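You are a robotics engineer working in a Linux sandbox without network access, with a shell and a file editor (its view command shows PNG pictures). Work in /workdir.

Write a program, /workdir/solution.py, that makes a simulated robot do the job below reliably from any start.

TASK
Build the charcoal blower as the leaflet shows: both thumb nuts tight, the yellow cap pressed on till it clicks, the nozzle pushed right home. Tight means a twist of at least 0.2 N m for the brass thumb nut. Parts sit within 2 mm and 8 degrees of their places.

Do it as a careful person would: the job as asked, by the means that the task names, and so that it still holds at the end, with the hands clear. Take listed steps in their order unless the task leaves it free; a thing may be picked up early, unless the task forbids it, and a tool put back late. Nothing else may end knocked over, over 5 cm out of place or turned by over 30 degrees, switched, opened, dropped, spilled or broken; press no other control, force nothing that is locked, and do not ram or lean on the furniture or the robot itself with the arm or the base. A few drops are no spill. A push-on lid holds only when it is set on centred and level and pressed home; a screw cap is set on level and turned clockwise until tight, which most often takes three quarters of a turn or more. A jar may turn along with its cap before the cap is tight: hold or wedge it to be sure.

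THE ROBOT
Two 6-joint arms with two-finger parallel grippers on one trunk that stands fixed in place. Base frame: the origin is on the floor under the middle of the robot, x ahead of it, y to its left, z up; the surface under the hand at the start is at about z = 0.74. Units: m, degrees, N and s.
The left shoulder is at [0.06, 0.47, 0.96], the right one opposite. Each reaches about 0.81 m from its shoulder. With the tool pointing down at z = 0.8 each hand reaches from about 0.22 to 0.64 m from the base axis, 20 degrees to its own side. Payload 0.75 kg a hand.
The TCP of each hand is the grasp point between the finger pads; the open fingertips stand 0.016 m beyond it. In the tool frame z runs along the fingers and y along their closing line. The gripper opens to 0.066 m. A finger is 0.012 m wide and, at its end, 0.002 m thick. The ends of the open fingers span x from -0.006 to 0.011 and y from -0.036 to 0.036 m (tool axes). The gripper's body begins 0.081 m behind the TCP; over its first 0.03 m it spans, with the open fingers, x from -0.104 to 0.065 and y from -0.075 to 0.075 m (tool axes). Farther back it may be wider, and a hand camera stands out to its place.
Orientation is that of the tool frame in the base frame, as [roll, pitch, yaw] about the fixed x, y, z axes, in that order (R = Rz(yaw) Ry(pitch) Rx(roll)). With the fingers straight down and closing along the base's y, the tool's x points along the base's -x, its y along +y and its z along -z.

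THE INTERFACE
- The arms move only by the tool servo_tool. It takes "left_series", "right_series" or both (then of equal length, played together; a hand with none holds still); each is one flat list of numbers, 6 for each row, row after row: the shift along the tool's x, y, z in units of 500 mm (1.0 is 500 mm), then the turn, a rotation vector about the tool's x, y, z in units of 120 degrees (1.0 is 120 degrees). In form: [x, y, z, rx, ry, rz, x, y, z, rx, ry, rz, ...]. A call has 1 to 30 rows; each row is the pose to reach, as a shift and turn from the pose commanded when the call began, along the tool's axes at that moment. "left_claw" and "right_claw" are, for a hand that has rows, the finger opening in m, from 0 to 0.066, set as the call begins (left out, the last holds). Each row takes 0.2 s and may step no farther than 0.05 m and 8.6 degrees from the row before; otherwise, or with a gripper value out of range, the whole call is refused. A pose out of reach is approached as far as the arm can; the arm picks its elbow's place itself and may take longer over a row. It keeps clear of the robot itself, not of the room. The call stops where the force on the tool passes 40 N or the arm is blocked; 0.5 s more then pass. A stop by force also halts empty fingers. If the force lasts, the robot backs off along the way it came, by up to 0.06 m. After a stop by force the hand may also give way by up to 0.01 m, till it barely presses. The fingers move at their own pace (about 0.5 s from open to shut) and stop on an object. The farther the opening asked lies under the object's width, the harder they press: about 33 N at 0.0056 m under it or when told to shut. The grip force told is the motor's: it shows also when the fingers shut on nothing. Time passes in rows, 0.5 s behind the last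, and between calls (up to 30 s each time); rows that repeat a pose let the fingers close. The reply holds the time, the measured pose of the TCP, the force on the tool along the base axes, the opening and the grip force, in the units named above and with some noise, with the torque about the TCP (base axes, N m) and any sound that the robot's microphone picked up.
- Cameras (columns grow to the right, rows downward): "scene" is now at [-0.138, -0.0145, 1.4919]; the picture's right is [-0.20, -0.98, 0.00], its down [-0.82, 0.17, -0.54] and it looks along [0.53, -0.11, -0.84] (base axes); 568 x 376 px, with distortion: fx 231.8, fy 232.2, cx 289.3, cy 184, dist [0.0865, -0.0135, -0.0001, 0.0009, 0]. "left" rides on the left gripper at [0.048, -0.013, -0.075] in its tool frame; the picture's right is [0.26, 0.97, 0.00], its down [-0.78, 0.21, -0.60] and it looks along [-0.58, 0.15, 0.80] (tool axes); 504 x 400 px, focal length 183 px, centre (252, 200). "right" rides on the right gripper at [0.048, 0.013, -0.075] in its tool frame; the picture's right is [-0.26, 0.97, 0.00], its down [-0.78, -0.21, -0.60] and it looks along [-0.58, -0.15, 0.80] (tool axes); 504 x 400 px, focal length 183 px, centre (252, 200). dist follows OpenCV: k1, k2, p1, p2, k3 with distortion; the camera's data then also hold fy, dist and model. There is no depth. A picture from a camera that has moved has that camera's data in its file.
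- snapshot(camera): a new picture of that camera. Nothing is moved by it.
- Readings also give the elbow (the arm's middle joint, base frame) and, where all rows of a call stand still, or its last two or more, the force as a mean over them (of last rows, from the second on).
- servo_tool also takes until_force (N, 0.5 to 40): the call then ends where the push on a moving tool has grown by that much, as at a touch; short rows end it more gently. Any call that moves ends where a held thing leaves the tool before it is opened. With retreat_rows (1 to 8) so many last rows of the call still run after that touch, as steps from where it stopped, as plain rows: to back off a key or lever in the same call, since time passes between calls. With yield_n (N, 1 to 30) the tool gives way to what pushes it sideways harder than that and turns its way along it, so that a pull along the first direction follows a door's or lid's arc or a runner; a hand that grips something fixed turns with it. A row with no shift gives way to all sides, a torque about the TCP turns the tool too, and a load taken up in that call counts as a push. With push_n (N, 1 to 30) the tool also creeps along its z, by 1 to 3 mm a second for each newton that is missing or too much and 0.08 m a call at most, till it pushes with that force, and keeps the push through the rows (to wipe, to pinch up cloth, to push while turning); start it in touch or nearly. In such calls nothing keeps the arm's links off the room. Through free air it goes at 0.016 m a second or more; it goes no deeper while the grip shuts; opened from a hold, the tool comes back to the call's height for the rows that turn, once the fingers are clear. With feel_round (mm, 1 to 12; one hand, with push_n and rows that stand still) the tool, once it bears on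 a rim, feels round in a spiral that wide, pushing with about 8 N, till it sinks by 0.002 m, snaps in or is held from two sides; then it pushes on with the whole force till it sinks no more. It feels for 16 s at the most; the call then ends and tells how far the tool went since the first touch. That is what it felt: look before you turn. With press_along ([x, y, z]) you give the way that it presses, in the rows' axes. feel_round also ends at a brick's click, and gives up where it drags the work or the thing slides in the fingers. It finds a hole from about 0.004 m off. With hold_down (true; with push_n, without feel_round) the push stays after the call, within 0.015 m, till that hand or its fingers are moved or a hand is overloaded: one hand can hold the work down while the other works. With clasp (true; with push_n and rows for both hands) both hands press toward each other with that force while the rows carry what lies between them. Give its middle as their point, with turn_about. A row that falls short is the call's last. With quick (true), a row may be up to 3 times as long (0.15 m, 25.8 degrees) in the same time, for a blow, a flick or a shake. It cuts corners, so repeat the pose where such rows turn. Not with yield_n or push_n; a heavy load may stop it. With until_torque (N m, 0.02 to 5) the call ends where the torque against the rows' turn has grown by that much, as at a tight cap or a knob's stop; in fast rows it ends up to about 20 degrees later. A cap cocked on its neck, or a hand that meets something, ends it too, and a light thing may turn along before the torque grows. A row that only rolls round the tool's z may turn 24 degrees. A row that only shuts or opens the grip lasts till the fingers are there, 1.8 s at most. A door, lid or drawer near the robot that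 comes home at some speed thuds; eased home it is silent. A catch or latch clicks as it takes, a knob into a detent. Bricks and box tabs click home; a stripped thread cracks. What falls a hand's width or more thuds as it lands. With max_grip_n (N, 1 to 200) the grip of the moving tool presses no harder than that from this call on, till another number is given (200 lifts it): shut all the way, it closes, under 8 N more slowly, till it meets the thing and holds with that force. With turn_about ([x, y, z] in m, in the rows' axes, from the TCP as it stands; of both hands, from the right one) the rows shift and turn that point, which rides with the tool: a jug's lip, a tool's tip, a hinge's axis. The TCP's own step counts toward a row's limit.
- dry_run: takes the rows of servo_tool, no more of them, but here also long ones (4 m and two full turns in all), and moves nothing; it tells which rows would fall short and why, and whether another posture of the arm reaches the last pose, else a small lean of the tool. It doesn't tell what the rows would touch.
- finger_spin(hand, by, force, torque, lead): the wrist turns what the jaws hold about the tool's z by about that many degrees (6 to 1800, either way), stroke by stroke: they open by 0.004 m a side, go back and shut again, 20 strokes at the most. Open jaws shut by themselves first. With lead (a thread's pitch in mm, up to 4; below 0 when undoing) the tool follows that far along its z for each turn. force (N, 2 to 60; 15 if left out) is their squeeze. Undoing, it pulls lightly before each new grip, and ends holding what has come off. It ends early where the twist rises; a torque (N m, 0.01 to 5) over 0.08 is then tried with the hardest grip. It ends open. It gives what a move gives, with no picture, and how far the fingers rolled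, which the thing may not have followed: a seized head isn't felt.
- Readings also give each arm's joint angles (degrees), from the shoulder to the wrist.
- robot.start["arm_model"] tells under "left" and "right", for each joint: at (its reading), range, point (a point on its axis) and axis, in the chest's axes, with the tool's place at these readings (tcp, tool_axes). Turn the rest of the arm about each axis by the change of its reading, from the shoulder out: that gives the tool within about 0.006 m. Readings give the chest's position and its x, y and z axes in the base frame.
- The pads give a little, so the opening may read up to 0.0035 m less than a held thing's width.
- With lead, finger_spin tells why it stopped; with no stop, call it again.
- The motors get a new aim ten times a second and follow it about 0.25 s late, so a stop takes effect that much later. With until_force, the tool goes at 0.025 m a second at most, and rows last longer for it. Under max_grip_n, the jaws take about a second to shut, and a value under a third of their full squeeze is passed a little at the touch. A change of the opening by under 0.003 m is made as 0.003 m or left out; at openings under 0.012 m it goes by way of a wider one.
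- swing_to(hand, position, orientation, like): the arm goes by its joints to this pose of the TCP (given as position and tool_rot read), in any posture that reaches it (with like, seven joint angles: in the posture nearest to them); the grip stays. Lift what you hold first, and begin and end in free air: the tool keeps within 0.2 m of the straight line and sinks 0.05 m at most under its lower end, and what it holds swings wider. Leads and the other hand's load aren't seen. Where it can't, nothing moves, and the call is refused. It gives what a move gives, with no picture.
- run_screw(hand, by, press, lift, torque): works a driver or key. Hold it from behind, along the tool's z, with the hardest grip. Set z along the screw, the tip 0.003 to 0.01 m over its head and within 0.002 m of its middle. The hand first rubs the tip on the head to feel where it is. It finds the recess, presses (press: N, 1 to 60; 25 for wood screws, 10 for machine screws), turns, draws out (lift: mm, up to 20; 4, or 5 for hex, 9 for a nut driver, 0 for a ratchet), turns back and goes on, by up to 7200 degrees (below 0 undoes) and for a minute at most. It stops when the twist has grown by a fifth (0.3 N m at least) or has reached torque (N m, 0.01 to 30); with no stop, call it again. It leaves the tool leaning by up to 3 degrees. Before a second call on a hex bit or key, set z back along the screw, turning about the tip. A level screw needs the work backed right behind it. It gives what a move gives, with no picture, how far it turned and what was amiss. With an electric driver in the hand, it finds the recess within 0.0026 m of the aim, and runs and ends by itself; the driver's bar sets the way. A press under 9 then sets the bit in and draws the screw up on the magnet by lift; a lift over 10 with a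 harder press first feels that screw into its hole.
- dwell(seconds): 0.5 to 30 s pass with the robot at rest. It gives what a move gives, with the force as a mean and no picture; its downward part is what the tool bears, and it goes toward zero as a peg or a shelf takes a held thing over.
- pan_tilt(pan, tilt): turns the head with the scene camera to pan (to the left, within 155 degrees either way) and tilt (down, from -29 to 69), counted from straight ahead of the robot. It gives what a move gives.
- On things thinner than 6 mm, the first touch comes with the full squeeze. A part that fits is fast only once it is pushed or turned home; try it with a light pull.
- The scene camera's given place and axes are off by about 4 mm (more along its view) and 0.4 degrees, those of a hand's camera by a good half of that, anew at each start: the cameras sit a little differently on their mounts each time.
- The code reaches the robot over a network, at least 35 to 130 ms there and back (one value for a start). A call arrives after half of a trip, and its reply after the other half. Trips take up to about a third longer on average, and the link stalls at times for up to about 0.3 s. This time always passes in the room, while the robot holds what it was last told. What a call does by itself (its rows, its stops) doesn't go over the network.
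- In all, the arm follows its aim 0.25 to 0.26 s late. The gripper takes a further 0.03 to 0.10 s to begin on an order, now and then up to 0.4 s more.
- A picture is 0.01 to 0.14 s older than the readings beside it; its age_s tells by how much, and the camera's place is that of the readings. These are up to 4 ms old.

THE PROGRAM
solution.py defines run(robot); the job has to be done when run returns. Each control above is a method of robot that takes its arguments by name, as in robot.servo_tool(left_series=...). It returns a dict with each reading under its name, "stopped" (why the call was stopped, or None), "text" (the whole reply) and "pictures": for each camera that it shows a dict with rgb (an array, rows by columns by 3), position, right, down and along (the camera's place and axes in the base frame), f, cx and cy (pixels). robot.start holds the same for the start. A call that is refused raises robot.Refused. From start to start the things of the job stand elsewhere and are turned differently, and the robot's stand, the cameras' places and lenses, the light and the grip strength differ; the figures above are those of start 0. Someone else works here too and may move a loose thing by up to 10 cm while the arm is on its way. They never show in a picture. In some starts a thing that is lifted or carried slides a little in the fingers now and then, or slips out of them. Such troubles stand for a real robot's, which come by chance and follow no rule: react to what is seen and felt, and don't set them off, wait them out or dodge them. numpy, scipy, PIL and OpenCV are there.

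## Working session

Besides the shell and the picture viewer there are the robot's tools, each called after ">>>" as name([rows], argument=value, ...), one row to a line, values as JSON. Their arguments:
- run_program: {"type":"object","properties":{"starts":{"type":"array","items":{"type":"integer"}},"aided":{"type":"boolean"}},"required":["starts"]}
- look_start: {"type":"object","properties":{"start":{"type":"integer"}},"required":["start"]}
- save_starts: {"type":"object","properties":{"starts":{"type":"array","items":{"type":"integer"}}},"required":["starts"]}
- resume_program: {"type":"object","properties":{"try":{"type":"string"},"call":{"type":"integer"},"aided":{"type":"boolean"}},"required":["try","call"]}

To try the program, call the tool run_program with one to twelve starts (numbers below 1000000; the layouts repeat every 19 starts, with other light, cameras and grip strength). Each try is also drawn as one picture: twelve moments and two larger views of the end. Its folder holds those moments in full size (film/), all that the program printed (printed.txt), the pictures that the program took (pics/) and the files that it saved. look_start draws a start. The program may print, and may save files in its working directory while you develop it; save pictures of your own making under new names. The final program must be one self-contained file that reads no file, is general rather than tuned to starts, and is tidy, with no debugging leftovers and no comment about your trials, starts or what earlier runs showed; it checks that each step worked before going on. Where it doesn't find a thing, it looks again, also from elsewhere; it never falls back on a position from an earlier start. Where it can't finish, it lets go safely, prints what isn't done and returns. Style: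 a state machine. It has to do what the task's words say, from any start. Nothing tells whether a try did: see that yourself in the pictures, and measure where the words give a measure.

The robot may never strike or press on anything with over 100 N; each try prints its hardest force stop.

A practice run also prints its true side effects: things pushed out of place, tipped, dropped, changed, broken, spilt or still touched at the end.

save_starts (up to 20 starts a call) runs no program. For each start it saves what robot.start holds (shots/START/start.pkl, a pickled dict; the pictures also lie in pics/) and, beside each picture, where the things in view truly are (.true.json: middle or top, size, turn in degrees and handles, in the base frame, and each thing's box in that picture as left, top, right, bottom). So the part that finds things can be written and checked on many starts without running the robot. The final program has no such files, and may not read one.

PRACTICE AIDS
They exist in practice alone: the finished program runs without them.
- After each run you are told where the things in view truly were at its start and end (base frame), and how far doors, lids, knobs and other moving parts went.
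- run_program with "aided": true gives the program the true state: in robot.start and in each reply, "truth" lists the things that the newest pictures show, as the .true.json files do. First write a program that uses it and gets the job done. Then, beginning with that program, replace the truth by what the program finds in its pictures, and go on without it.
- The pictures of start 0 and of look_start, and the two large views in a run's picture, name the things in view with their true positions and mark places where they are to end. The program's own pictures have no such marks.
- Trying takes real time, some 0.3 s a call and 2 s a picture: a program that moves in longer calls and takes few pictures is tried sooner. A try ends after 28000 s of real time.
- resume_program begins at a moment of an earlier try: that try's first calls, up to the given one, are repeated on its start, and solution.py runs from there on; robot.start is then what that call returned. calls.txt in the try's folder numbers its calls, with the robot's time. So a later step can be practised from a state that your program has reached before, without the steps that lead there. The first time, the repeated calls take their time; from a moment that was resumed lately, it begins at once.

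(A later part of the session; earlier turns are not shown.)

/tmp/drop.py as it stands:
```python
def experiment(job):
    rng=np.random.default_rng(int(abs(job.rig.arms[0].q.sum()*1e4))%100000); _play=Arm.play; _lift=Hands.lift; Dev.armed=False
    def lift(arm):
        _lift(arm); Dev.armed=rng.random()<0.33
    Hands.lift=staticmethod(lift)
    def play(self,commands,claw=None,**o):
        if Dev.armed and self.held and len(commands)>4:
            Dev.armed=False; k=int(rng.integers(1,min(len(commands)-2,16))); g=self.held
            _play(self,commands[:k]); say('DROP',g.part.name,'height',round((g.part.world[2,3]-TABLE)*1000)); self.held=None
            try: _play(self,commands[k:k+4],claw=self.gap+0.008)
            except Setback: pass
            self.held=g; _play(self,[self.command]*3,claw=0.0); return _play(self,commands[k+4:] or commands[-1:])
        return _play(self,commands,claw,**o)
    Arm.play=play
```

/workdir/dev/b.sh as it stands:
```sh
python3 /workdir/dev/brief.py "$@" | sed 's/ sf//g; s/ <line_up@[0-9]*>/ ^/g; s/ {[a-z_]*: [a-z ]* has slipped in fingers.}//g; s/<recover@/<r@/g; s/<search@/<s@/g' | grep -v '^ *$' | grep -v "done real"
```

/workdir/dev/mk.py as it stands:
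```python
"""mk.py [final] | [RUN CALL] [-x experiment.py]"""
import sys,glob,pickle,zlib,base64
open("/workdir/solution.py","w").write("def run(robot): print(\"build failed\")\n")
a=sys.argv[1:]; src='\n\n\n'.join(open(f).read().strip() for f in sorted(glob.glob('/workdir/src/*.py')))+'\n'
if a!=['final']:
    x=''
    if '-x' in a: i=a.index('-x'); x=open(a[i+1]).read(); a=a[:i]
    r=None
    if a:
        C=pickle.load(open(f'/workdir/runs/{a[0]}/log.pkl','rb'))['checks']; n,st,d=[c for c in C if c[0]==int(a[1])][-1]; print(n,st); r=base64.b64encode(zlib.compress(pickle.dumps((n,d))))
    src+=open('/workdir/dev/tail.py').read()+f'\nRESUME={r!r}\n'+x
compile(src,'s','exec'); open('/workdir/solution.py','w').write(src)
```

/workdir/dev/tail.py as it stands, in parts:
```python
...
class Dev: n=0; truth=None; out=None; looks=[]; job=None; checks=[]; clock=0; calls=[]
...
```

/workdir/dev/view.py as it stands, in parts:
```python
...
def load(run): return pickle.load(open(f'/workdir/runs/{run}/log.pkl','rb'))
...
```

>>> run_program(starts=[254,262,263,264,265,266,267,268,269,270,271,272], aided=true)

```text
start 254: the program ran to its end; ended at 1350 s after 817 calls; force stops 0; side effects: none; picture: runs/062_start254/film.png
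truly, at the start (base frame, m): bronze bush middle [0.425, 0.067, 0.745], turned -165.0 degrees; fan wheel middle [0.322, 0.206, 0.761], turned 29.0 degrees; blower side plate middle [0.675, 0.372, 0.765], turned -135.0 degrees; cream double gear middle [0.354, -0.021, 0.75], turned -170.0 degrees; red crank gear middle [0.643, -0.354, 0.75], turned -146.0 degrees; blower crank middle [0.515, -0.274, 0.761], turned -35.0 degrees; blower nozzle middle [0.507, -0.19, 0.757], turned 173.0 degrees; brass thumb nut middle [0.475, 0.155, 0.747], turned 39.0 degrees; brass thumb nut middle [0.534, 0.156, 0.747], turned -28.0 degrees; yellow crank cap middle [0.413, -0.133, 0.747], turned -131.0 degrees; blue blower case middle [0.587, 0.005, 0.77], turned -90.0 degrees
truly, at the end (base frame, m): fan wheel middle [0.296, -0.009, 0.776], turned -8.0 degrees; blower side plate middle [0.292, -0.017, 0.805], turned -80.0 degrees; cream double gear middle [0.291, 0.025, 0.797], turned -81.0 degrees; red crank gear middle [0.326, 0.01, 0.809], turned -170.0 degrees; blower crank middle [0.331, -0.014, 0.829], turned -80.0 degrees; blower nozzle middle [0.279, -0.143, 0.758], turned -80.0 degrees; brass thumb nut middle [0.343, -0.063, 0.792], turned -159.0 degrees; brass thumb nut middle [0.231, 0.022, 0.791], turned -102.0 degrees; yellow crank cap middle [0.326, 0.01, 0.828], turned -79.0 degrees; blue faucet lever middle [0.478, 0.552, 0.746], turned -140.0 degrees; blue gland nut middle [0.46, 0.64, 0.748], turned -90.0 degrees; brass spindle middle [0.57, 0.56, 0.766], turned -90.0 degrees

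start 262: the program ran to its end; ended at 1218 s after 820 calls; force stops 0; side effects: none; picture: runs/062_start262/film.png
truly, at the start (base frame, m): bronze bush middle [0.476, -0.293, 0.745], turned -140.0 degrees; fan wheel middle [0.504, 0.239, 0.761], turned -146.0 degrees; blower side plate middle [0.668, 0.257, 0.765], turned 8.0 degrees; cream double gear middle [0.358, -0.229, 0.75], turned -92.0 degrees; red crank gear middle [0.318, -0.11, 0.75], turned 113.0 degrees; blower crank middle [0.538, -0.372, 0.761], turned -131.0 degrees; blower nozzle middle [0.623, -0.227, 0.757], turned -110.0 degrees; brass thumb nut middle [0.408, 0.079, 0.747], turned 116.0 degrees; brass thumb nut middle [0.525, 0.105, 0.747], turned -169.0 degrees; yellow crank cap middle [0.45, -0.033, 0.747], turned 148.0 degrees; blue blower case middle [0.587, -0.045, 0.77], turned -90.0 degrees
truly, at the end (base frame, m): fan wheel middle [0.306, -0.006, 0.776], turned 166.0 degrees; blower side plate middle [0.301, -0.014, 0.805], turned -87.0 degrees; cream double gear middle [0.304, 0.028, 0.797], turned -87.0 degrees; red crank gear middle [0.338, 0.01, 0.809], turned -177.0 degrees; blower crank middle [0.339, -0.015, 0.829], turned -87.0 degrees; blower nozzle middle [0.274, -0.138, 0.758], turned -86.0 degrees; brass thumb nut middle [0.347, -0.065, 0.791], turned 146.0 degrees; brass thumb nut middle [0.245, 0.031, 0.791], turned 162.0 degrees; yellow crank cap middle [0.338, 0.01, 0.828], turned 150.0 degrees; blue faucet lever middle [0.478, 0.502, 0.746], turned -140.0 degrees; blue gland nut middle [0.46, 0.59, 0.748], turned -90.0 degrees; brass spindle middle [0.57, 0.51, 0.766], turned -90.0 degrees; black seat ring middle [0.55, 0.58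, 0.745], turned -90.0 degrees

start 263: the program ran to its end; ended at 1254 s after 808 calls; force stops 0; side effects: none; picture: runs/062_start263/film.png
truly, at the start (base frame, m): bronze bush middle [0.469, 0.099, 0.745], turned 71.0 degrees; fan wheel middle [0.459, 0.257, 0.761], turned 83.0 degrees; blower side plate middle [0.642, 0.231, 0.765], turned -99.0 degrees; cream double gear middle [0.443, -0.259, 0.75], turned -172.0 degrees; red crank gear middle [0.432, -0.01, 0.75], turned 122.0 degrees; blower crank middle [0.487, -0.115, 0.761], turned -45.0 degrees; blower nozzle middle [0.567, -0.271, 0.757], turned -131.0 degrees; brass thumb nut middle [0.403, 0.116, 0.747], turned -62.0 degrees; brass thumb nut middle [0.299, 0.11, 0.747], turned 66.0 degrees; yellow crank cap middle [0.357, 0.015, 0.747], turned -7.0 degrees; blue blower case middle [0.587, 0.055, 0.77], turned -90.0 degrees
truly, at the end (base frame, m): fan wheel middle [0.298, -0.003, 0.776], turned 25.0 degrees; blower side plate middle [0.293, -0.012, 0.805], turned -83.0 degrees; cream double gear middle [0.294, 0.03, 0.797], turned -83.0 degrees; red crank gear middle [0.329, 0.014, 0.809], turned -173.0 degrees; blower crank middle [0.332, -0.011, 0.829], turned -83.0 degrees; blower nozzle middle [0.274, -0.137, 0.758], turned -83.0 degrees; brass thumb nut middle [0.234, 0.031, 0.791], turned -126.0 degrees; brass thumb nut middle [0.342, -0.06, 0.792], turned 122.0 degrees; yellow crank cap middle [0.328, 0.014, 0.828], turned -31.0 degrees; blue faucet lever middle [0.478, 0.602, 0.746], turned -140.0 degrees; blue gland nut middle [0.46, 0.69, 0.748], turned -90.0 degrees; brass spindle middle [0.57, 0.61, 0.766], turned -90.0 degrees; black seat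 ring middle [0.55, 0.68, 0.745], turned -90.0 degrees

start 264: the program ran to its end; ended at 1305 s after 860 calls; force stops 0; side effects: none; picture: runs/062_start264/film.png
truly, at the start (base frame, m): bronze bush middle [0.499, -0.38, 0.745], turned 30.0 degrees; fan wheel middle [0.334, 0.09, 0.761], turned 74.0 degrees; blower side plate middle [0.603, 0.322, 0.765], turned 140.0 degrees; cream double gear middle [0.458, -0.103, 0.75], turned -3.0 degrees; red crank gear middle [0.297, -0.234, 0.75], turned -74.0 degrees; blower crank middle [0.589, -0.253, 0.761], turned -146.0 degrees; blower nozzle middle [0.584, -0.356, 0.757], turned 94.0 degrees; brass thumb nut middle [0.595, 0.157, 0.747], turned -9.0 degrees; brass thumb nut middle [0.437, 0.07, 0.747], turned -22.0 degrees; yellow crank cap middle [0.395, -0.092, 0.747], turned -176.0 degrees; blue blower case middle [0.587, -0.045, 0.77], turned -90.0 degrees
truly, at the end (base frame, m): fan wheel middle [0.305, -0.007, 0.776], turned 53.0 degrees; blower side plate middle [0.299, -0.015, 0.805], turned -91.0 degrees; cream double gear middle [0.306, 0.027, 0.797], turned 89.0 degrees; red crank gear middle [0.338, 0.006, 0.809], turned -1.0 degrees; blower crank middle [0.338, -0.019, 0.829], turned -91.0 degrees; blower nozzle middle [0.263, -0.136, 0.758], turned -91.0 degrees; brass thumb nut middle [0.247, 0.035, 0.791], turned -122.0 degrees; brass thumb nut middle [0.341, -0.07, 0.792], turned -117.0 degrees; yellow crank cap middle [0.338, 0.006, 0.828], turned -133.0 degrees; blue faucet lever middle [0.478, 0.502, 0.746], turned -140.0 degrees; blue gland nut middle [0.46, 0.59, 0.748], turned -90.0 degrees; brass spindle middle [0.57, 0.51, 0.766], turned -90.0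 degrees; black seat ring middle [0.55, 0.58, 0.745], turned -90.0 degrees

start 265: the program ran to its end; ended at 1207 s after 737 calls; force stops 0; side effects: none; picture: runs/062_start265/film.png
truly, at the start (base frame, m): bronze bush middle [0.545, -0.389, 0.745], turned 66.0 degrees; fan wheel middle [0.505, 0.241, 0.761], turned -65.0 degrees; blower side plate middle [0.709, 0.245, 0.765], turned 73.0 degrees; cream double gear middle [0.587, -0.281, 0.75], turned 91.0 degrees; red crank gear middle [0.413, -0.194, 0.75], turned -59.0 degrees; blower crank middle [0.415, 0.007, 0.761], turned 81.0 degrees; blower nozzle middle [0.532, -0.215, 0.757], turned -179.0 degrees; brass thumb nut middle [0.447, 0.143, 0.747], turned -107.0 degrees; brass thumb nut middle [0.463, -0.077, 0.747], turned 32.0 degrees; yellow crank cap middle [0.313, -0.032, 0.747], turned -158.0 degrees; blue blower case middle [0.587, -0.045, 0.77], turned -90.0 degrees
truly, at the end (base frame, m): fan wheel middle [0.301, -0.002, 0.776], turned -91.0 degrees; blower side plate middle [0.295, -0.009, 0.805], turned -90.0 degrees; cream double gear middle [0.301, 0.032, 0.797], turned -90.0 degrees; red crank gear middle [0.333, 0.012, 0.809], turned 0.0 degrees; blower crank middle [0.333, -0.013, 0.829], turned -90.0 degrees; blower nozzle middle [0.262, -0.132, 0.758], turned -90.0 degrees; brass thumb nut middle [0.242, 0.039, 0.791], turned 140.0 degrees; brass thumb nut middle [0.338, -0.064, 0.791], turned 7.0 degrees; yellow crank cap middle [0.333, 0.012, 0.828], turned -174.0 degrees; blue faucet lever middle [0.478, 0.502, 0.746], turned -140.0 degrees; blue gland nut middle [0.46, 0.59, 0.748], turned -90.0 degrees; brass spindle middle [0.57,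 0.51, 0.766], turned -90.0 degrees; black seat ring middle [0.55, 0.58, 0.745], turned -90.0 degrees

start 266: the program ran to its end; ended at 1203 s after 741 calls; force stops 0; side effects: none; picture: runs/062_start266/film.png
truly, at the start (base frame, m): bronze bush middle [0.462, -0.37, 0.745], turned -42.0 degrees; fan wheel middle [0.338, 0.226, 0.761], turned 71.0 degrees; blower side plate middle [0.589, 0.18, 0.765], turned -90.0 degrees; cream double gear middle [0.379, -0.292, 0.75], turned 47.0 degrees; red crank gear middle [0.595, -0.232, 0.75], turned -54.0 degrees; blower crank middle [0.375, -0.184, 0.761], turned -137.0 degrees; blower nozzle middle [0.686, -0.202, 0.757], turned -80.0 degrees; brass thumb nut middle [0.389, 0.078, 0.747], turned -101.0 degrees; brass thumb nut middle [0.443, 0.112, 0.747], turned -70.0 degrees; yellow crank cap middle [0.445, -0.021, 0.747], turned 111.0 degrees; blue blower case middle [0.587, -0.045, 0.77], turned -90.0 degrees
truly, at the end (base frame, m): fan wheel middle [0.295, 0.0, 0.776], turned 59.0 degrees; blower side plate middle [0.29, -0.009, 0.805], turned -84.0 degrees; cream double gear middle [0.292, 0.033, 0.797], turned 96.0 degrees; red crank gear middle [0.326, 0.017, 0.809], turned -85.0 degrees; blower crank middle [0.329, -0.008, 0.829], turned -85.0 degrees; blower nozzle middle [0.269, -0.134, 0.758], turned -84.0 degrees; brass thumb nut middle [0.232, 0.034, 0.791], turned -157.0 degrees; brass thumb nut middle [0.338, -0.058, 0.791], turned -180.0 degrees; yellow crank cap middle [0.326, 0.017, 0.829], turned 163.0 degrees; blue faucet lever middle [0.478, 0.502, 0.746], turned -140.0 degrees; blue gland nut middle [0.46, 0.59, 0.748], turned -90.0 degrees; brass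 spindle middle [0.57, 0.51, 0.766], turned -90.0 degrees; black seat ring middle [0.55, 0.58, 0.745], turned -90.0 degrees

start 267: the program ran to its end; ended at 1219 s after 820 calls; force stops 0; side effects: none; picture: runs/062_start267/film.png
truly, at the start (base frame, m): bronze bush middle [0.412, -0.152, 0.745], turned 142.0 degrees; fan wheel middle [0.424, 0.405, 0.761], turned -17.0 degrees; blower side plate middle [0.61, 0.288, 0.765], turned -32.0 degrees; cream double gear middle [0.42, -0.077, 0.75], turned 87.0 degrees; red crank gear middle [0.658, -0.188, 0.75], turned -102.0 degrees; blower crank middle [0.512, -0.096, 0.761], turned -38.0 degrees; blower nozzle middle [0.624, -0.301, 0.757], turned 87.0 degrees; brass thumb nut middle [0.463, 0.163, 0.747], turned -33.0 degrees; brass thumb nut middle [0.352, 0.061, 0.747], turned -23.0 degrees; yellow crank cap middle [0.362, 0.114, 0.747], turned 161.0 degrees; blue blower case middle [0.587, 0.055, 0.77], turned -90.0 degrees
truly, at the end (base frame, m): fan wheel middle [0.303, -0.001, 0.776], turned -81.0 degrees; blower side plate middle [0.298, -0.01, 0.805], turned -81.0 degrees; cream double gear middle [0.298, 0.032, 0.797], turned 99.0 degrees; red crank gear middle [0.333, 0.017, 0.809], turned 8.0 degrees; blower crank middle [0.337, -0.008, 0.829], turned -82.0 degrees; blower nozzle middle [0.284, -0.135, 0.758], turned -81.0 degrees; brass thumb nut middle [0.238, 0.031, 0.791], turned -92.0 degrees; brass thumb nut middle [0.349, -0.056, 0.792], turned 80.0 degrees; yellow crank cap middle [0.333, 0.018, 0.828], turned 111.0 degrees; blue faucet lever middle [0.478, 0.602, 0.746], turned -140.0 degrees; blue gland nut middle [0.46, 0.69, 0.748], turned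 -90.0 degrees; black seat ring middle [0.55, 0.68, 0.745], turned -90.0 degrees

start 268: the program ran to its end; ended at 1125 s after 727 calls; force stops 0; side effects: none; picture: runs/062_start268/film.png
truly, at the start (base frame, m): bronze bush middle [0.429, 0.119, 0.745], turned -61.0 degrees; fan wheel middle [0.552, 0.271, 0.761], turned 41.0 degrees; blower side plate middle [0.749, 0.294, 0.765], turned 143.0 degrees; cream double gear middle [0.446, -0.177, 0.75], turned -80.0 degrees; red crank gear middle [0.296, -0.154, 0.75], turned -137.0 degrees; blower crank middle [0.608, -0.243, 0.761], turned -27.0 degrees; blower nozzle middle [0.488, -0.37, 0.757], turned -64.0 degrees; brass thumb nut middle [0.378, 0.082, 0.747], turned 15.0 degrees; brass thumb nut middle [0.472, -0.089, 0.747], turned 20.0 degrees; yellow crank cap middle [0.472, -0.238, 0.747], turned 172.0 degrees; blue blower case middle [0.587, -0.045, 0.77], turned -90.0 degrees
truly, at the end (base frame, m): fan wheel middle [0.308, -0.015, 0.776], turned -14.0 degrees; blower side plate middle [0.302, -0.024, 0.805], turned -86.0 degrees; cream double gear middle [0.305, 0.018, 0.797], turned -87.0 degrees; red crank gear middle [0.339, 0.0, 0.809], turned -86.0 degrees; blower crank middle [0.341, -0.025, 0.829], turned -86.0 degrees; blower nozzle middle [0.275, -0.147, 0.758], turned -87.0 degrees; brass thumb nut middle [0.246, 0.022, 0.791], turned -7.0 degrees; brass thumb nut middle [0.348, -0.075, 0.792], turned -6.0 degrees; yellow crank cap middle [0.339, 0.0, 0.828], turned -125.0 degrees; blue faucet lever middle [0.478, 0.502, 0.746], turned -140.0 degrees; blue gland nut middle [0.46, 0.59, 0.748], turned -90.0 degrees; brass spindle middle [0.57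, 0.51, 0.766], turned -90.0 degrees; black seat ring middle [0.55, 0.58, 0.745], turned -90.0 degrees

start 269: the program ran to its end; ended at 1307 s after 856 calls; force stops 0; side effects: none; picture: runs/062_start269/film.png
truly, at the start (base frame, m): bronze bush middle [0.466, -0.41, 0.745], turned 83.0 degrees; fan wheel middle [0.463, 0.023, 0.761], turned 100.0 degrees; blower side plate middle [0.702, 0.195, 0.765], turned -22.0 degrees; cream double gear middle [0.491, -0.325, 0.75], turned 57.0 degrees; red crank gear middle [0.764, -0.43, 0.75], turned 11.0 degrees; blower crank middle [0.295, -0.325, 0.761], turned 49.0 degrees; blower nozzle middle [0.631, -0.429, 0.757], turned 56.0 degrees; brass thumb nut middle [0.327, -0.009, 0.747], turned -91.0 degrees; brass thumb nut middle [0.335, -0.144, 0.747], turned -165.0 degrees; yellow crank cap middle [0.403, -0.208, 0.747], turned 164.0 degrees; blue blower case middle [0.587, -0.145, 0.77], turned -90.0 degrees
truly, at the end (base frame, m): fan wheel middle [0.304, -0.007, 0.776], turned 84.0 degrees; blower side plate middle [0.297, -0.014, 0.805], turned -95.0 degrees; cream double gear middle [0.307, 0.026, 0.797], turned 85.0 degrees; red crank gear middle [0.337, 0.004, 0.809], turned 85.0 degrees; blower crank middle [0.335, -0.021, 0.829], turned -95.0 degrees; blower nozzle middle [0.253, -0.133, 0.758], turned -95.0 degrees; brass thumb nut middle [0.248, 0.039, 0.791], turned 165.0 degrees; brass thumb nut middle [0.335, -0.072, 0.791], turned -146.0 degrees; yellow crank cap middle [0.337, 0.004, 0.828], turned -141.0 degrees; blue gland nut middle [0.46, 0.49, 0.748], turned -90.0 degrees; blue faucet lever middle [0.478, 0.402, 0.746], turned -140.0 degrees;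 black seat ring middle [0.55, 0.48, 0.745], turned -90.0 degrees; brass spindle middle [0.57, 0.41, 0.766], turned -90.0 degrees

start 270: the program ran to its end; ended at 1245 s after 828 calls; force stops 0; side effects: none; picture: runs/062_start270/film.png
truly, at the start (base frame, m): bronze bush middle [0.46, -0.002, 0.745], turned -36.0 degrees; fan wheel middle [0.314, 0.143, 0.761], turned 163.0 degrees; blower side plate middle [0.565, 0.286, 0.765], turned -6.0 degrees; cream double gear middle [0.583, -0.361, 0.75], turned -1.0 degrees; red crank gear middle [0.397, -0.271, 0.75], turned -152.0 degrees; blower crank middle [0.631, -0.213, 0.761], turned 99.0 degrees; blower nozzle middle [0.52, -0.268, 0.757], turned -144.0 degrees; brass thumb nut middle [0.515, 0.119, 0.747], turned -80.0 degrees; brass thumb nut middle [0.342, -0.075, 0.747], turned -32.0 degrees; yellow crank cap middle [0.462, -0.055, 0.747], turned 88.0 degrees; blue blower case middle [0.587, -0.045, 0.77], turned -90.0 degrees
truly, at the end (base frame, m): fan wheel middle [0.301, -0.003, 0.776], turned 129.0 degrees; blower side plate middle [0.296, -0.012, 0.805], turned -88.0 degrees; cream double gear middle [0.3, 0.03, 0.797], turned 92.0 degrees; red crank gear middle [0.333, 0.011, 0.809], turned -88.0 degrees; blower crank middle [0.334, -0.014, 0.829], turned -88.0 degrees; blower nozzle middle [0.267, -0.135, 0.758], turned -88.0 degrees; brass thumb nut middle [0.241, 0.035, 0.791], turned -159.0 degrees; brass thumb nut middle [0.341, -0.064, 0.792], turned -60.0 degrees; yellow crank cap middle [0.333, 0.011, 0.828], turned 150.0 degrees; blue faucet lever middle [0.478, 0.502, 0.746], turned -140.0 degrees; blue gland nut middle [0.46, 0.59, 0.748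], turned -90.0 degrees; brass spindle middle [0.57, 0.51, 0.766], turned -90.0 degrees; black seat ring middle [0.55, 0.58, 0.745], turned -90.0 degrees

start 271: the program ran to its end; ended at 1276 s after 821 calls; force stops 0; side effects: none; picture: runs/062_start271/film.png
truly, at the start (base frame, m): bronze bush middle [0.57, -0.092, 0.745], turned 54.0 degrees; fan wheel middle [0.426, 0.246, 0.761], turned -30.0 degrees; blower side plate middle [0.61, 0.324, 0.765], turned 10.0 degrees; cream double gear middle [0.337, 0.095, 0.75], turned -6.0 degrees; red crank gear middle [0.641, -0.104, 0.75], turned 28.0 degrees; blower crank middle [0.396, -0.128, 0.761], turned -36.0 degrees; blower nozzle middle [0.574, -0.299, 0.757], turned 143.0 degrees; brass thumb nut middle [0.544, 0.208, 0.747], turned 59.0 degrees; brass thumb nut middle [0.433, 0.065, 0.747], turned -64.0 degrees; yellow crank cap middle [0.426, -0.014, 0.747], turned -153.0 degrees; blue blower case middle [0.587, 0.055, 0.77], turned -90.0 degrees
truly, at the end (base frame, m): fan wheel middle [0.308, -0.004, 0.776], turned -84.0 degrees; blower side plate middle [0.303, -0.012, 0.805], turned -85.0 degrees; cream double gear middle [0.305, 0.03, 0.797], turned -87.0 degrees; red crank gear middle [0.339, 0.012, 0.809], turned 7.0 degrees; blower crank middle [0.342, -0.012, 0.829], turned -83.0 degrees; blower nozzle middle [0.279, -0.136, 0.758], turned -85.0 degrees; brass thumb nut middle [0.245, 0.032, 0.791], turned 15.0 degrees; brass thumb nut middle [0.35, -0.062, 0.791], turned -112.0 degrees; yellow crank cap middle [0.339, 0.013, 0.829], turned -99.0 degrees; blue faucet lever middle [0.478, 0.602, 0.746], turned -140.0 degrees; blue gland nut middle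 [0.46, 0.69, 0.748], turned -90.0 degrees; black seat ring middle [0.55, 0.68, 0.745], turned -90.0 degrees

start 272: the program ran to its end; ended at 1169 s after 769 calls; force stops 0; side effects: none; picture: runs/062_start272/film.png
truly, at the start (base frame, m): fan wheel middle [0.431, 0.202, 0.761], turned 63.0 degrees; blower side plate middle [0.634, 0.318, 0.765], turned 169.0 degrees; cream double gear middle [0.546, -0.19, 0.75], turned 19.0 degrees; red crank gear middle [0.279, -0.288, 0.75], turned 39.0 degrees; blower crank middle [0.312, -0.159, 0.761], turned 167.0 degrees; blower nozzle middle [0.618, -0.33, 0.757], turned 31.0 degrees; brass thumb nut middle [0.344, 0.072, 0.747], turned 87.0 degrees; brass thumb nut middle [0.415, 0.084, 0.747], turned 106.0 degrees; yellow crank cap middle [0.465, -0.146, 0.747], turned -33.0 degrees; blue blower case middle [0.587, -0.045, 0.77], turned -90.0 degrees
truly, at the end (base frame, m): fan wheel middle [0.303, -0.007, 0.776], turned 29.0 degrees; blower side plate middle [0.299, -0.015, 0.805], turned -81.0 degrees; cream double gear middle [0.298, 0.026, 0.797], turned 99.0 degrees; red crank gear middle [0.333, 0.012, 0.809], turned 100.0 degrees; blower crank middle [0.338, -0.012, 0.829], turned -80.0 degrees; blower nozzle middle [0.285, -0.141, 0.758], turned -81.0 degrees; brass thumb nut middle [0.239, 0.024, 0.791], turned 14.0 degrees; brass thumb nut middle [0.35, -0.062, 0.792], turned 109.0 degrees; yellow crank cap middle [0.333, 0.012, 0.829], turned 21.0 degrees; blue faucet lever middle [0.478, 0.502, 0.746], turned -140.0 degrees; blue gland nut middle [0.46, 0.59, 0.748], turned -90.0 degrees; brass spindle middle [0.57, 0.51, 0.766], turned -90.0 degrees; black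 seat ring middle [0.55, 0.58, 0.745], turned -90.0 degrees
```

```bash
cd /workdir && bash dev/b.sh 062 | cut -c1-420; cd dev; python3 ends.py 062 | cut -c1-150
```

```text
062_start254 <s@2> crea~ bush~ case~ bush fan LEFT <r@151> fan plat plat nut tq nut nut {fetch: nut lies elsewhere.} <r@398> nut LEFT <r@411> nut tq crea red ^ cran LEFT <r@673> cran LEFT <r@688> cran cap SNAP nozz BUILT 
062_start262 <s@2> red~ cap~ case~ bush ^ fan plat plat ^ nut tq nut nut ^ ^ {enter: nut doesn't go on.} <r@479> nut tq crea ^ red cran cap SNAP nozz BUILT 
062_start263 <s@2> cap~ nut~ red~ bush~ -bush {clear_way: bush doesn't show where it was.} <r@94> bush~ case~ bush ^ fan plat plat nut tq nut LEFT <r@407> nut {fetch: nut lies elsewhere.} <r@414> nut nut nut nut nut tq crea ^ red cran cap SNAP nozz BUILT 
062_start264 <s@2> red~ fan~ cap~ nut~ crea~ case~ bush fan plat ^ nut nut ^ tq nut {fetch: nut lies elsewhere.} <r@451> nut nut ^ tq crea red cran cran cap SNAP nozz {fetch: nozzle lies elsewhere.} <r@806> nozz BUILT 
062_start265 <s@2> cap~ cran~ nut~ LEFT <r@90> nut~ case~ bush fan plat plat nut tq nut ^ tq crea red cran cap SNAP nozz BUILT 
062_start266 <s@2> <s@32> cap~ case~ nut~ -nut {clear_way: nut doesn't show where it was.} <r@105> <s@108> bush fan plat plat nut tq nut nut tq crea red cran cap ^ SNAP nozz nozz BUILT 
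062_start267 <s@2> nut~ crea~ cran~ case~ bush ^ fan LEFT <r@193> fan ^ ^ plat nut tq nut nut ^ tq crea red red cran cap SNAP nozz nozz BUILT 
062_start268 <s@2> red~ nut~ case~ nut~ bush fan plat plat nut tq nut ^ tq crea red cran cap SNAP nozz BUILT 
062_start269 <s@2> nut~ nut~ {clear_way: nut lies elsewhere.} <r@61> nut~ cap~ fan~ case~ bush fan plat plat nut tq nut tq crea red red cran cap ^ SNAP nozz nozz BUILT 
062_start270 <s@2> nut~ bush~ cap~ case~ bush ^ fan plat nut tq nut tq crea red cran cran ^ cap ^ ^ SNAP nozz BUILT 
062_start271 <s@2> crea~ cran~ cap~ nut~ -nut {clear_way: nut doesn't show where it was.} <r@109> <s@112> nut~ case~ bush bush fan plat nut ^ nut ^ tq crea red red cran cap SNAP nozz ^ BUILT 
062_start272 <s@2> cran~ nut~ cap~ case~ bush bush fan ^ plat plat ^ nut ^ tq nut nut tq crea red cran cap SNAP nozz nozz BUILT 
254 [ 0.4 -0.5] yaw 0.3 tilt 3 res 0.5 z 0.758
262 [-0.7 -0.8] yaw 0.3 tilt 3 res 0.7 z 0.758
263 [ 0.3 -1. ] yaw 0.1 tilt 3 res 0.6 z 0.758
264 [ 0.2 -0.7] yaw 0.1 tilt 3 res 0.5 z 0.758
265 [ 1.  -1.1] yaw -0.1 tilt 3 res 0.4 z 0.758
266 [ 0.2 -1.3] yaw 0.0 tilt 3 res 0.7 z 0.758
267 [ 0.8 -0.6] yaw 0.2 tilt 3 res 0.9 z 0.758
268 [-0.7 -0.1] yaw -0.7 tilt 3 res 0.8 z 0.758
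269 [ 0.6 -0.9] yaw -0.0 tilt 3 res 0.8 z 0.758
270 [ 0.7 -0.9] yaw -0.2 tilt 3 res 0.9 z 0.758
271 [-0.3 -0.1] yaw -0.0 tilt 3 res 0.9 z 0.758
272 [ 0.4 -0.5] yaw -0.2 tilt 3 res 0.7 z 0.758
```

```bash
cd /workdir && python3 - <<'E'
import cv2,glob,numpy as np,re,json
fs=sorted(glob.glob('/workdir/runs/059_start254/pics/*.png'),key=lambda f:int(re.findall(r'/(\d+)_',f)[-1]))
last=None
for f in fs[35:215]:
    j=json.load(open(f[:-3]+'json')); p=np.round(np.array(j['position'])*1000).astype(int); n=f.split('/')[-1][:-4]
    if last is not None and np.abs(p-last)[:2].max()<12: print(f"{n[:-5 if 'left' in n else -6]}:{p[2]-800}",end=' ')
    else: print('\n'+n,p.tolist(),end=' ')
    last=p
E
```

```text
131_left [275, 30, 898] 133:86 142:39 145:86 
148_left [288, 233, 937] 152:95 
161_left [284, 38, 946] 163:132 170:128 171:128 173:119 181:78 184:130 
187_left [606, 380, 861] 
190_left [623, 372, 828] 
197_left [488, 329, 828] 
203_left [466, 317, 849] 
205_left [502, 367, 907] 211:70 
217_left [293, -3, 913] 219:97 229:94 230:94 232:87 235:113 238:96 249:93 250:94 253:87 256:114 258:98 261:95 262:96 264:90 
269_left [312, 184, 858] 274:94 
276_left [305, 164, 910] 280:68 
288_left [312, -18, 912] 290:98 302:94 308:94 310:88 314:108 316:97 325:91 326:91 328:83 332:110 334:89 339:86 340:86 342:78 
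347_left [294, 168, 860] 
352_left [270, 190, 874] 
354_left [310, 184, 907] 357:70 
364_left [295, -2, 914] 366:98 369:96 370:95 372:83 375:76 378:127 
381_left [515, 199, 908] 385:70 
391_left [206, 52, 921] 393:101 398:98 402:98 405:87 408:136 
413_left [224, -23, 884] 420:85 429:82 436:84 444:79 451:81 460:81 468:80 475:80 483:78 510:80 528:78 551:74 
570_left [199, 19, 927] 
572_left [436, 265, 864] 
575_left [438, 244, 829] 
583_left [376, 71, 920] 
586_left [468, 126, 911] 
590_left [463, 106, 868] 
606_left [446, 200, 792] 
611_left [493, 224, 804] 
614_left [394, 237, 867] 
617_left [395, 218, 828] 
623_left [322, -48, 816] 
628_left [313, -28, 841] 
632_right [324, -133, 901] 634:67 
641_right [312, -84, 914] 643:96 654:92 656:92 658:86 661:105 663:90 671:86 674:86 676:82 680:100 682:82 693:81 704:81 708:81 713:81 715:76 
719_right [331, -147, 850] 
725_right [304, -177, 863] 
727_right [325, -137, 900] 730:63 
740_right [321, -115, 977] 
744_left [297, -26, 857] 
753_left [313, -41, 833] 
760_left [390, 128, 873] 765:93 
767_left [397, 234, 869] 
770_left [394, 216, 829] 
779_left [319, -47, 818] 
784_left [312, -28, 842] 
789_right [321, -130, 900] 793:63 
799_right [326, -91, 916] 801:98 811:92 819:92 821:87 824:110 826:94 829:91 830:91 832:87 836:108 838:92 844:89 845:89 847:84 
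851_right [311, -168, 852] 856:79 
858_right [310, -164, 902] 863:64 
869_right [303, -50, 913] 871:97 883:94 894:93 897:93 899:88 902:112 904:93 913:92 914:92 916:87 919:105 921:84 927:85 928:85 930:80 
934_right [309, -167, 851] 
940_right [295, -182, 875] 
942_right [309, -166, 901] 944:66 
950_right [343, -100, 913] 952:96 957:92 958:92 960:87 963:110 965:92 971:89 972:89 974:85 
```

```bash
cd /workdir && python3 - <<'E'
import cv2,numpy as np,glob
def im(n,c=(252,150),r=100):
    i=cv2.imread(glob.glob(f'runs/059_start254/pics/{n}_*.png')[0]); x,y=c
    o=cv2.resize(i[max(0,y-r):y+r,x-r-20:x+r+20],(384,320),interpolation=cv2.INTER_CUBIC); cv2.putText(o,str(n),(4,18),0,0.6,(0,0,255),2); return o
rows=[[230,232,253,264],[310,328,342,372],[656,658,676,715],[821,847,899,930]]
cv2.imwrite('viz/b.png',np.vstack([np.hstack([im(n,(252,130),120 if k<2 else 70) for n in r]) for k,r in enumerate(rows)]))
E
```

```text
(no output)
```

View /workdir/viz/b.png

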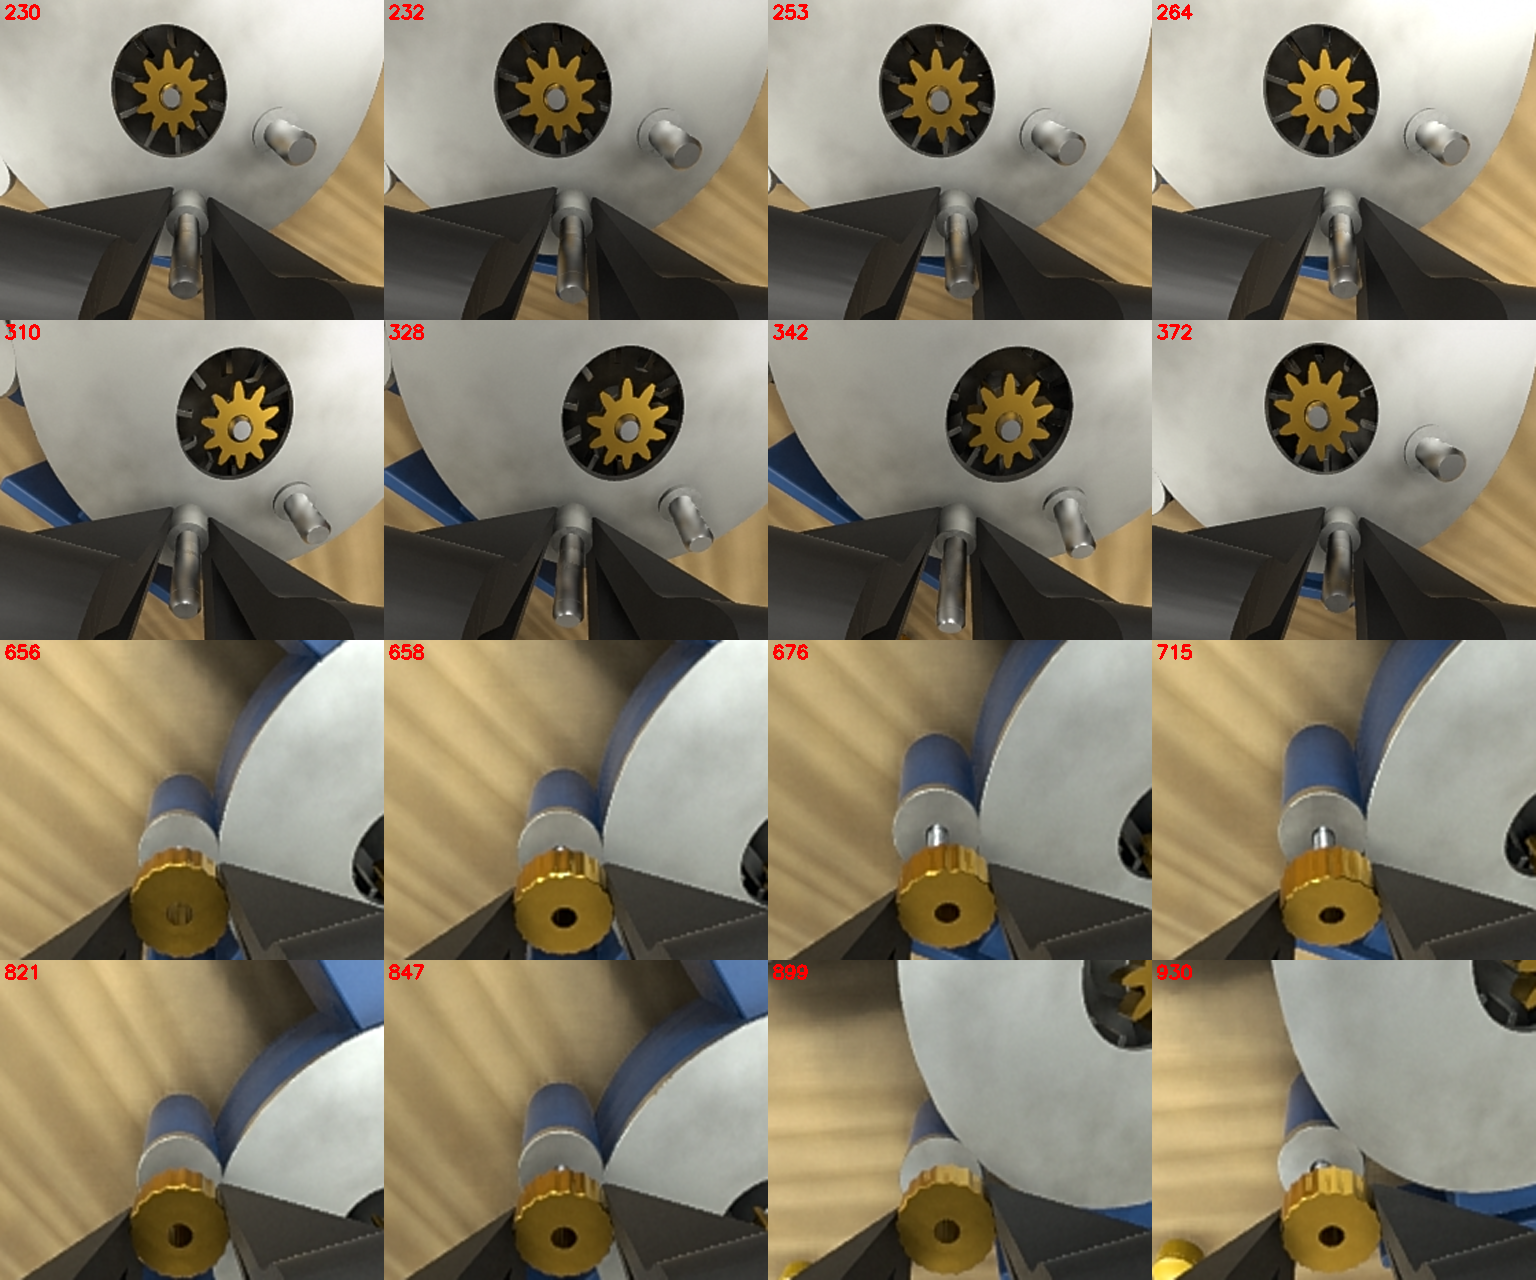

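```bash
cd /workdir && python3 - <<'E'
import glob,re,collections,numpy as np
H=collections.defaultdict(collections.Counter); offs=collections.defaultdict(list); seq=collections.Counter()
for d in sorted(glob.glob('runs/0[456]*_start*')):
    if d[5:8] not in('044','045','050','051','056','058','062'): continue
    L=open(d+'/out.txt').read().split('\n'); part=None; n=0; k=0
    for i,l in enumerate(L):
        m=re.match(r'\[\d+\] take ([a-z ]+) (left|right) ',l)
        if m: part=m[1]; side=m[2]; k=0
        if '== enter' in l:
            nxt=next(x for x in L[i+1:] if '==' in x); o=[x for x in L[i+1:i+6] if '  off' in x]
            ok='line_up' not in nxt and 'recover' not in nxt; n+=1; seq[k,ok]+=1; k+=1
            if ok: H[part][n]+=1; n=0
for p,c in H.items(): print(p,sorted(c.items()))
print(sorted(seq.items()))
E
```

```text
bush [(1, 58), (2, 23), (3, 2), (7, 1)]
fan [(1, 59), (2, 21), (3, 2)]
plate [(1, 54), (2, 16), (3, 8), (4, 4)]
nut [(1, 115), (2, 43), (3, 4), (4, 2)]
cream gear [(1, 63), (2, 16), (3, 2)]
red gear [(1, 66), (2, 12), (3, 2), (5, 1)]
crank [(1, 62), (2, 13), (3, 5), (5, 1)]
cap [(1, 64), (2, 13), (3, 4)]
nozzle [(1, 62), (2, 18)]
[((0, False), 216), ((0, True), 610), ((1, False), 39), ((1, True), 177), ((2, False), 10), ((2, True), 29)]
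```

```bash
cd /workdir && python3 - <<'E'
s=open('dev/drop.py').read()
s=s.replace("_lift(arm); Dev.armed=rng.random()<0.33","_lift(arm); p=arm.held.part; Dev.armed=rng.random()<(0.15 if p.name=='nut' else 0.55) and N.get(p,0)<1; N[p]=N.get(p,0)+Dev.armed")
s=s.replace("Dev.armed=False\n    def lift","Dev.armed=False; N={}\n    def lift")
s=s.replace("k=int(rng.integers(1,min(len(commands)-2,16)))","k=int(rng.integers(1,min(len(commands)-2,24)))")
open('dev/drop2.py','w').write(s); print(s)
E
python3 dev/mk.py -x dev/drop2.py
```

```text
def experiment(job):
    rng=np.random.default_rng(int(abs(job.rig.arms[0].q.sum()*1e4))%100000); _play=Arm.play; _lift=Hands.lift; Dev.armed=False; N={}
    def lift(arm):
        _lift(arm); p=arm.held.part; Dev.armed=rng.random()<(0.15 if p.name=='nut' else 0.55) and N.get(p,0)<1; N[p]=N.get(p,0)+Dev.armed
    Hands.lift=staticmethod(lift)
    def play(self,commands,claw=None,**o):
        if Dev.armed and self.held and len(commands)>4:
            Dev.armed=False; k=int(rng.integers(1,min(len(commands)-2,24))); g=self.held
            _play(self,commands[:k]); say('DROP',g.part.name,'height',round((g.part.world[2,3]-TABLE)*1000)); self.held=None
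            try: _play(self,commands[k:k+4],claw=self.gap+0.008)
            except Setback: pass
            self.held=g; _play(self,[self.command]*3,claw=0.0); return _play(self,commands[k+4:] or commands[-1:])
        return _play(self,commands,claw,**o)
    Arm.play=play
```

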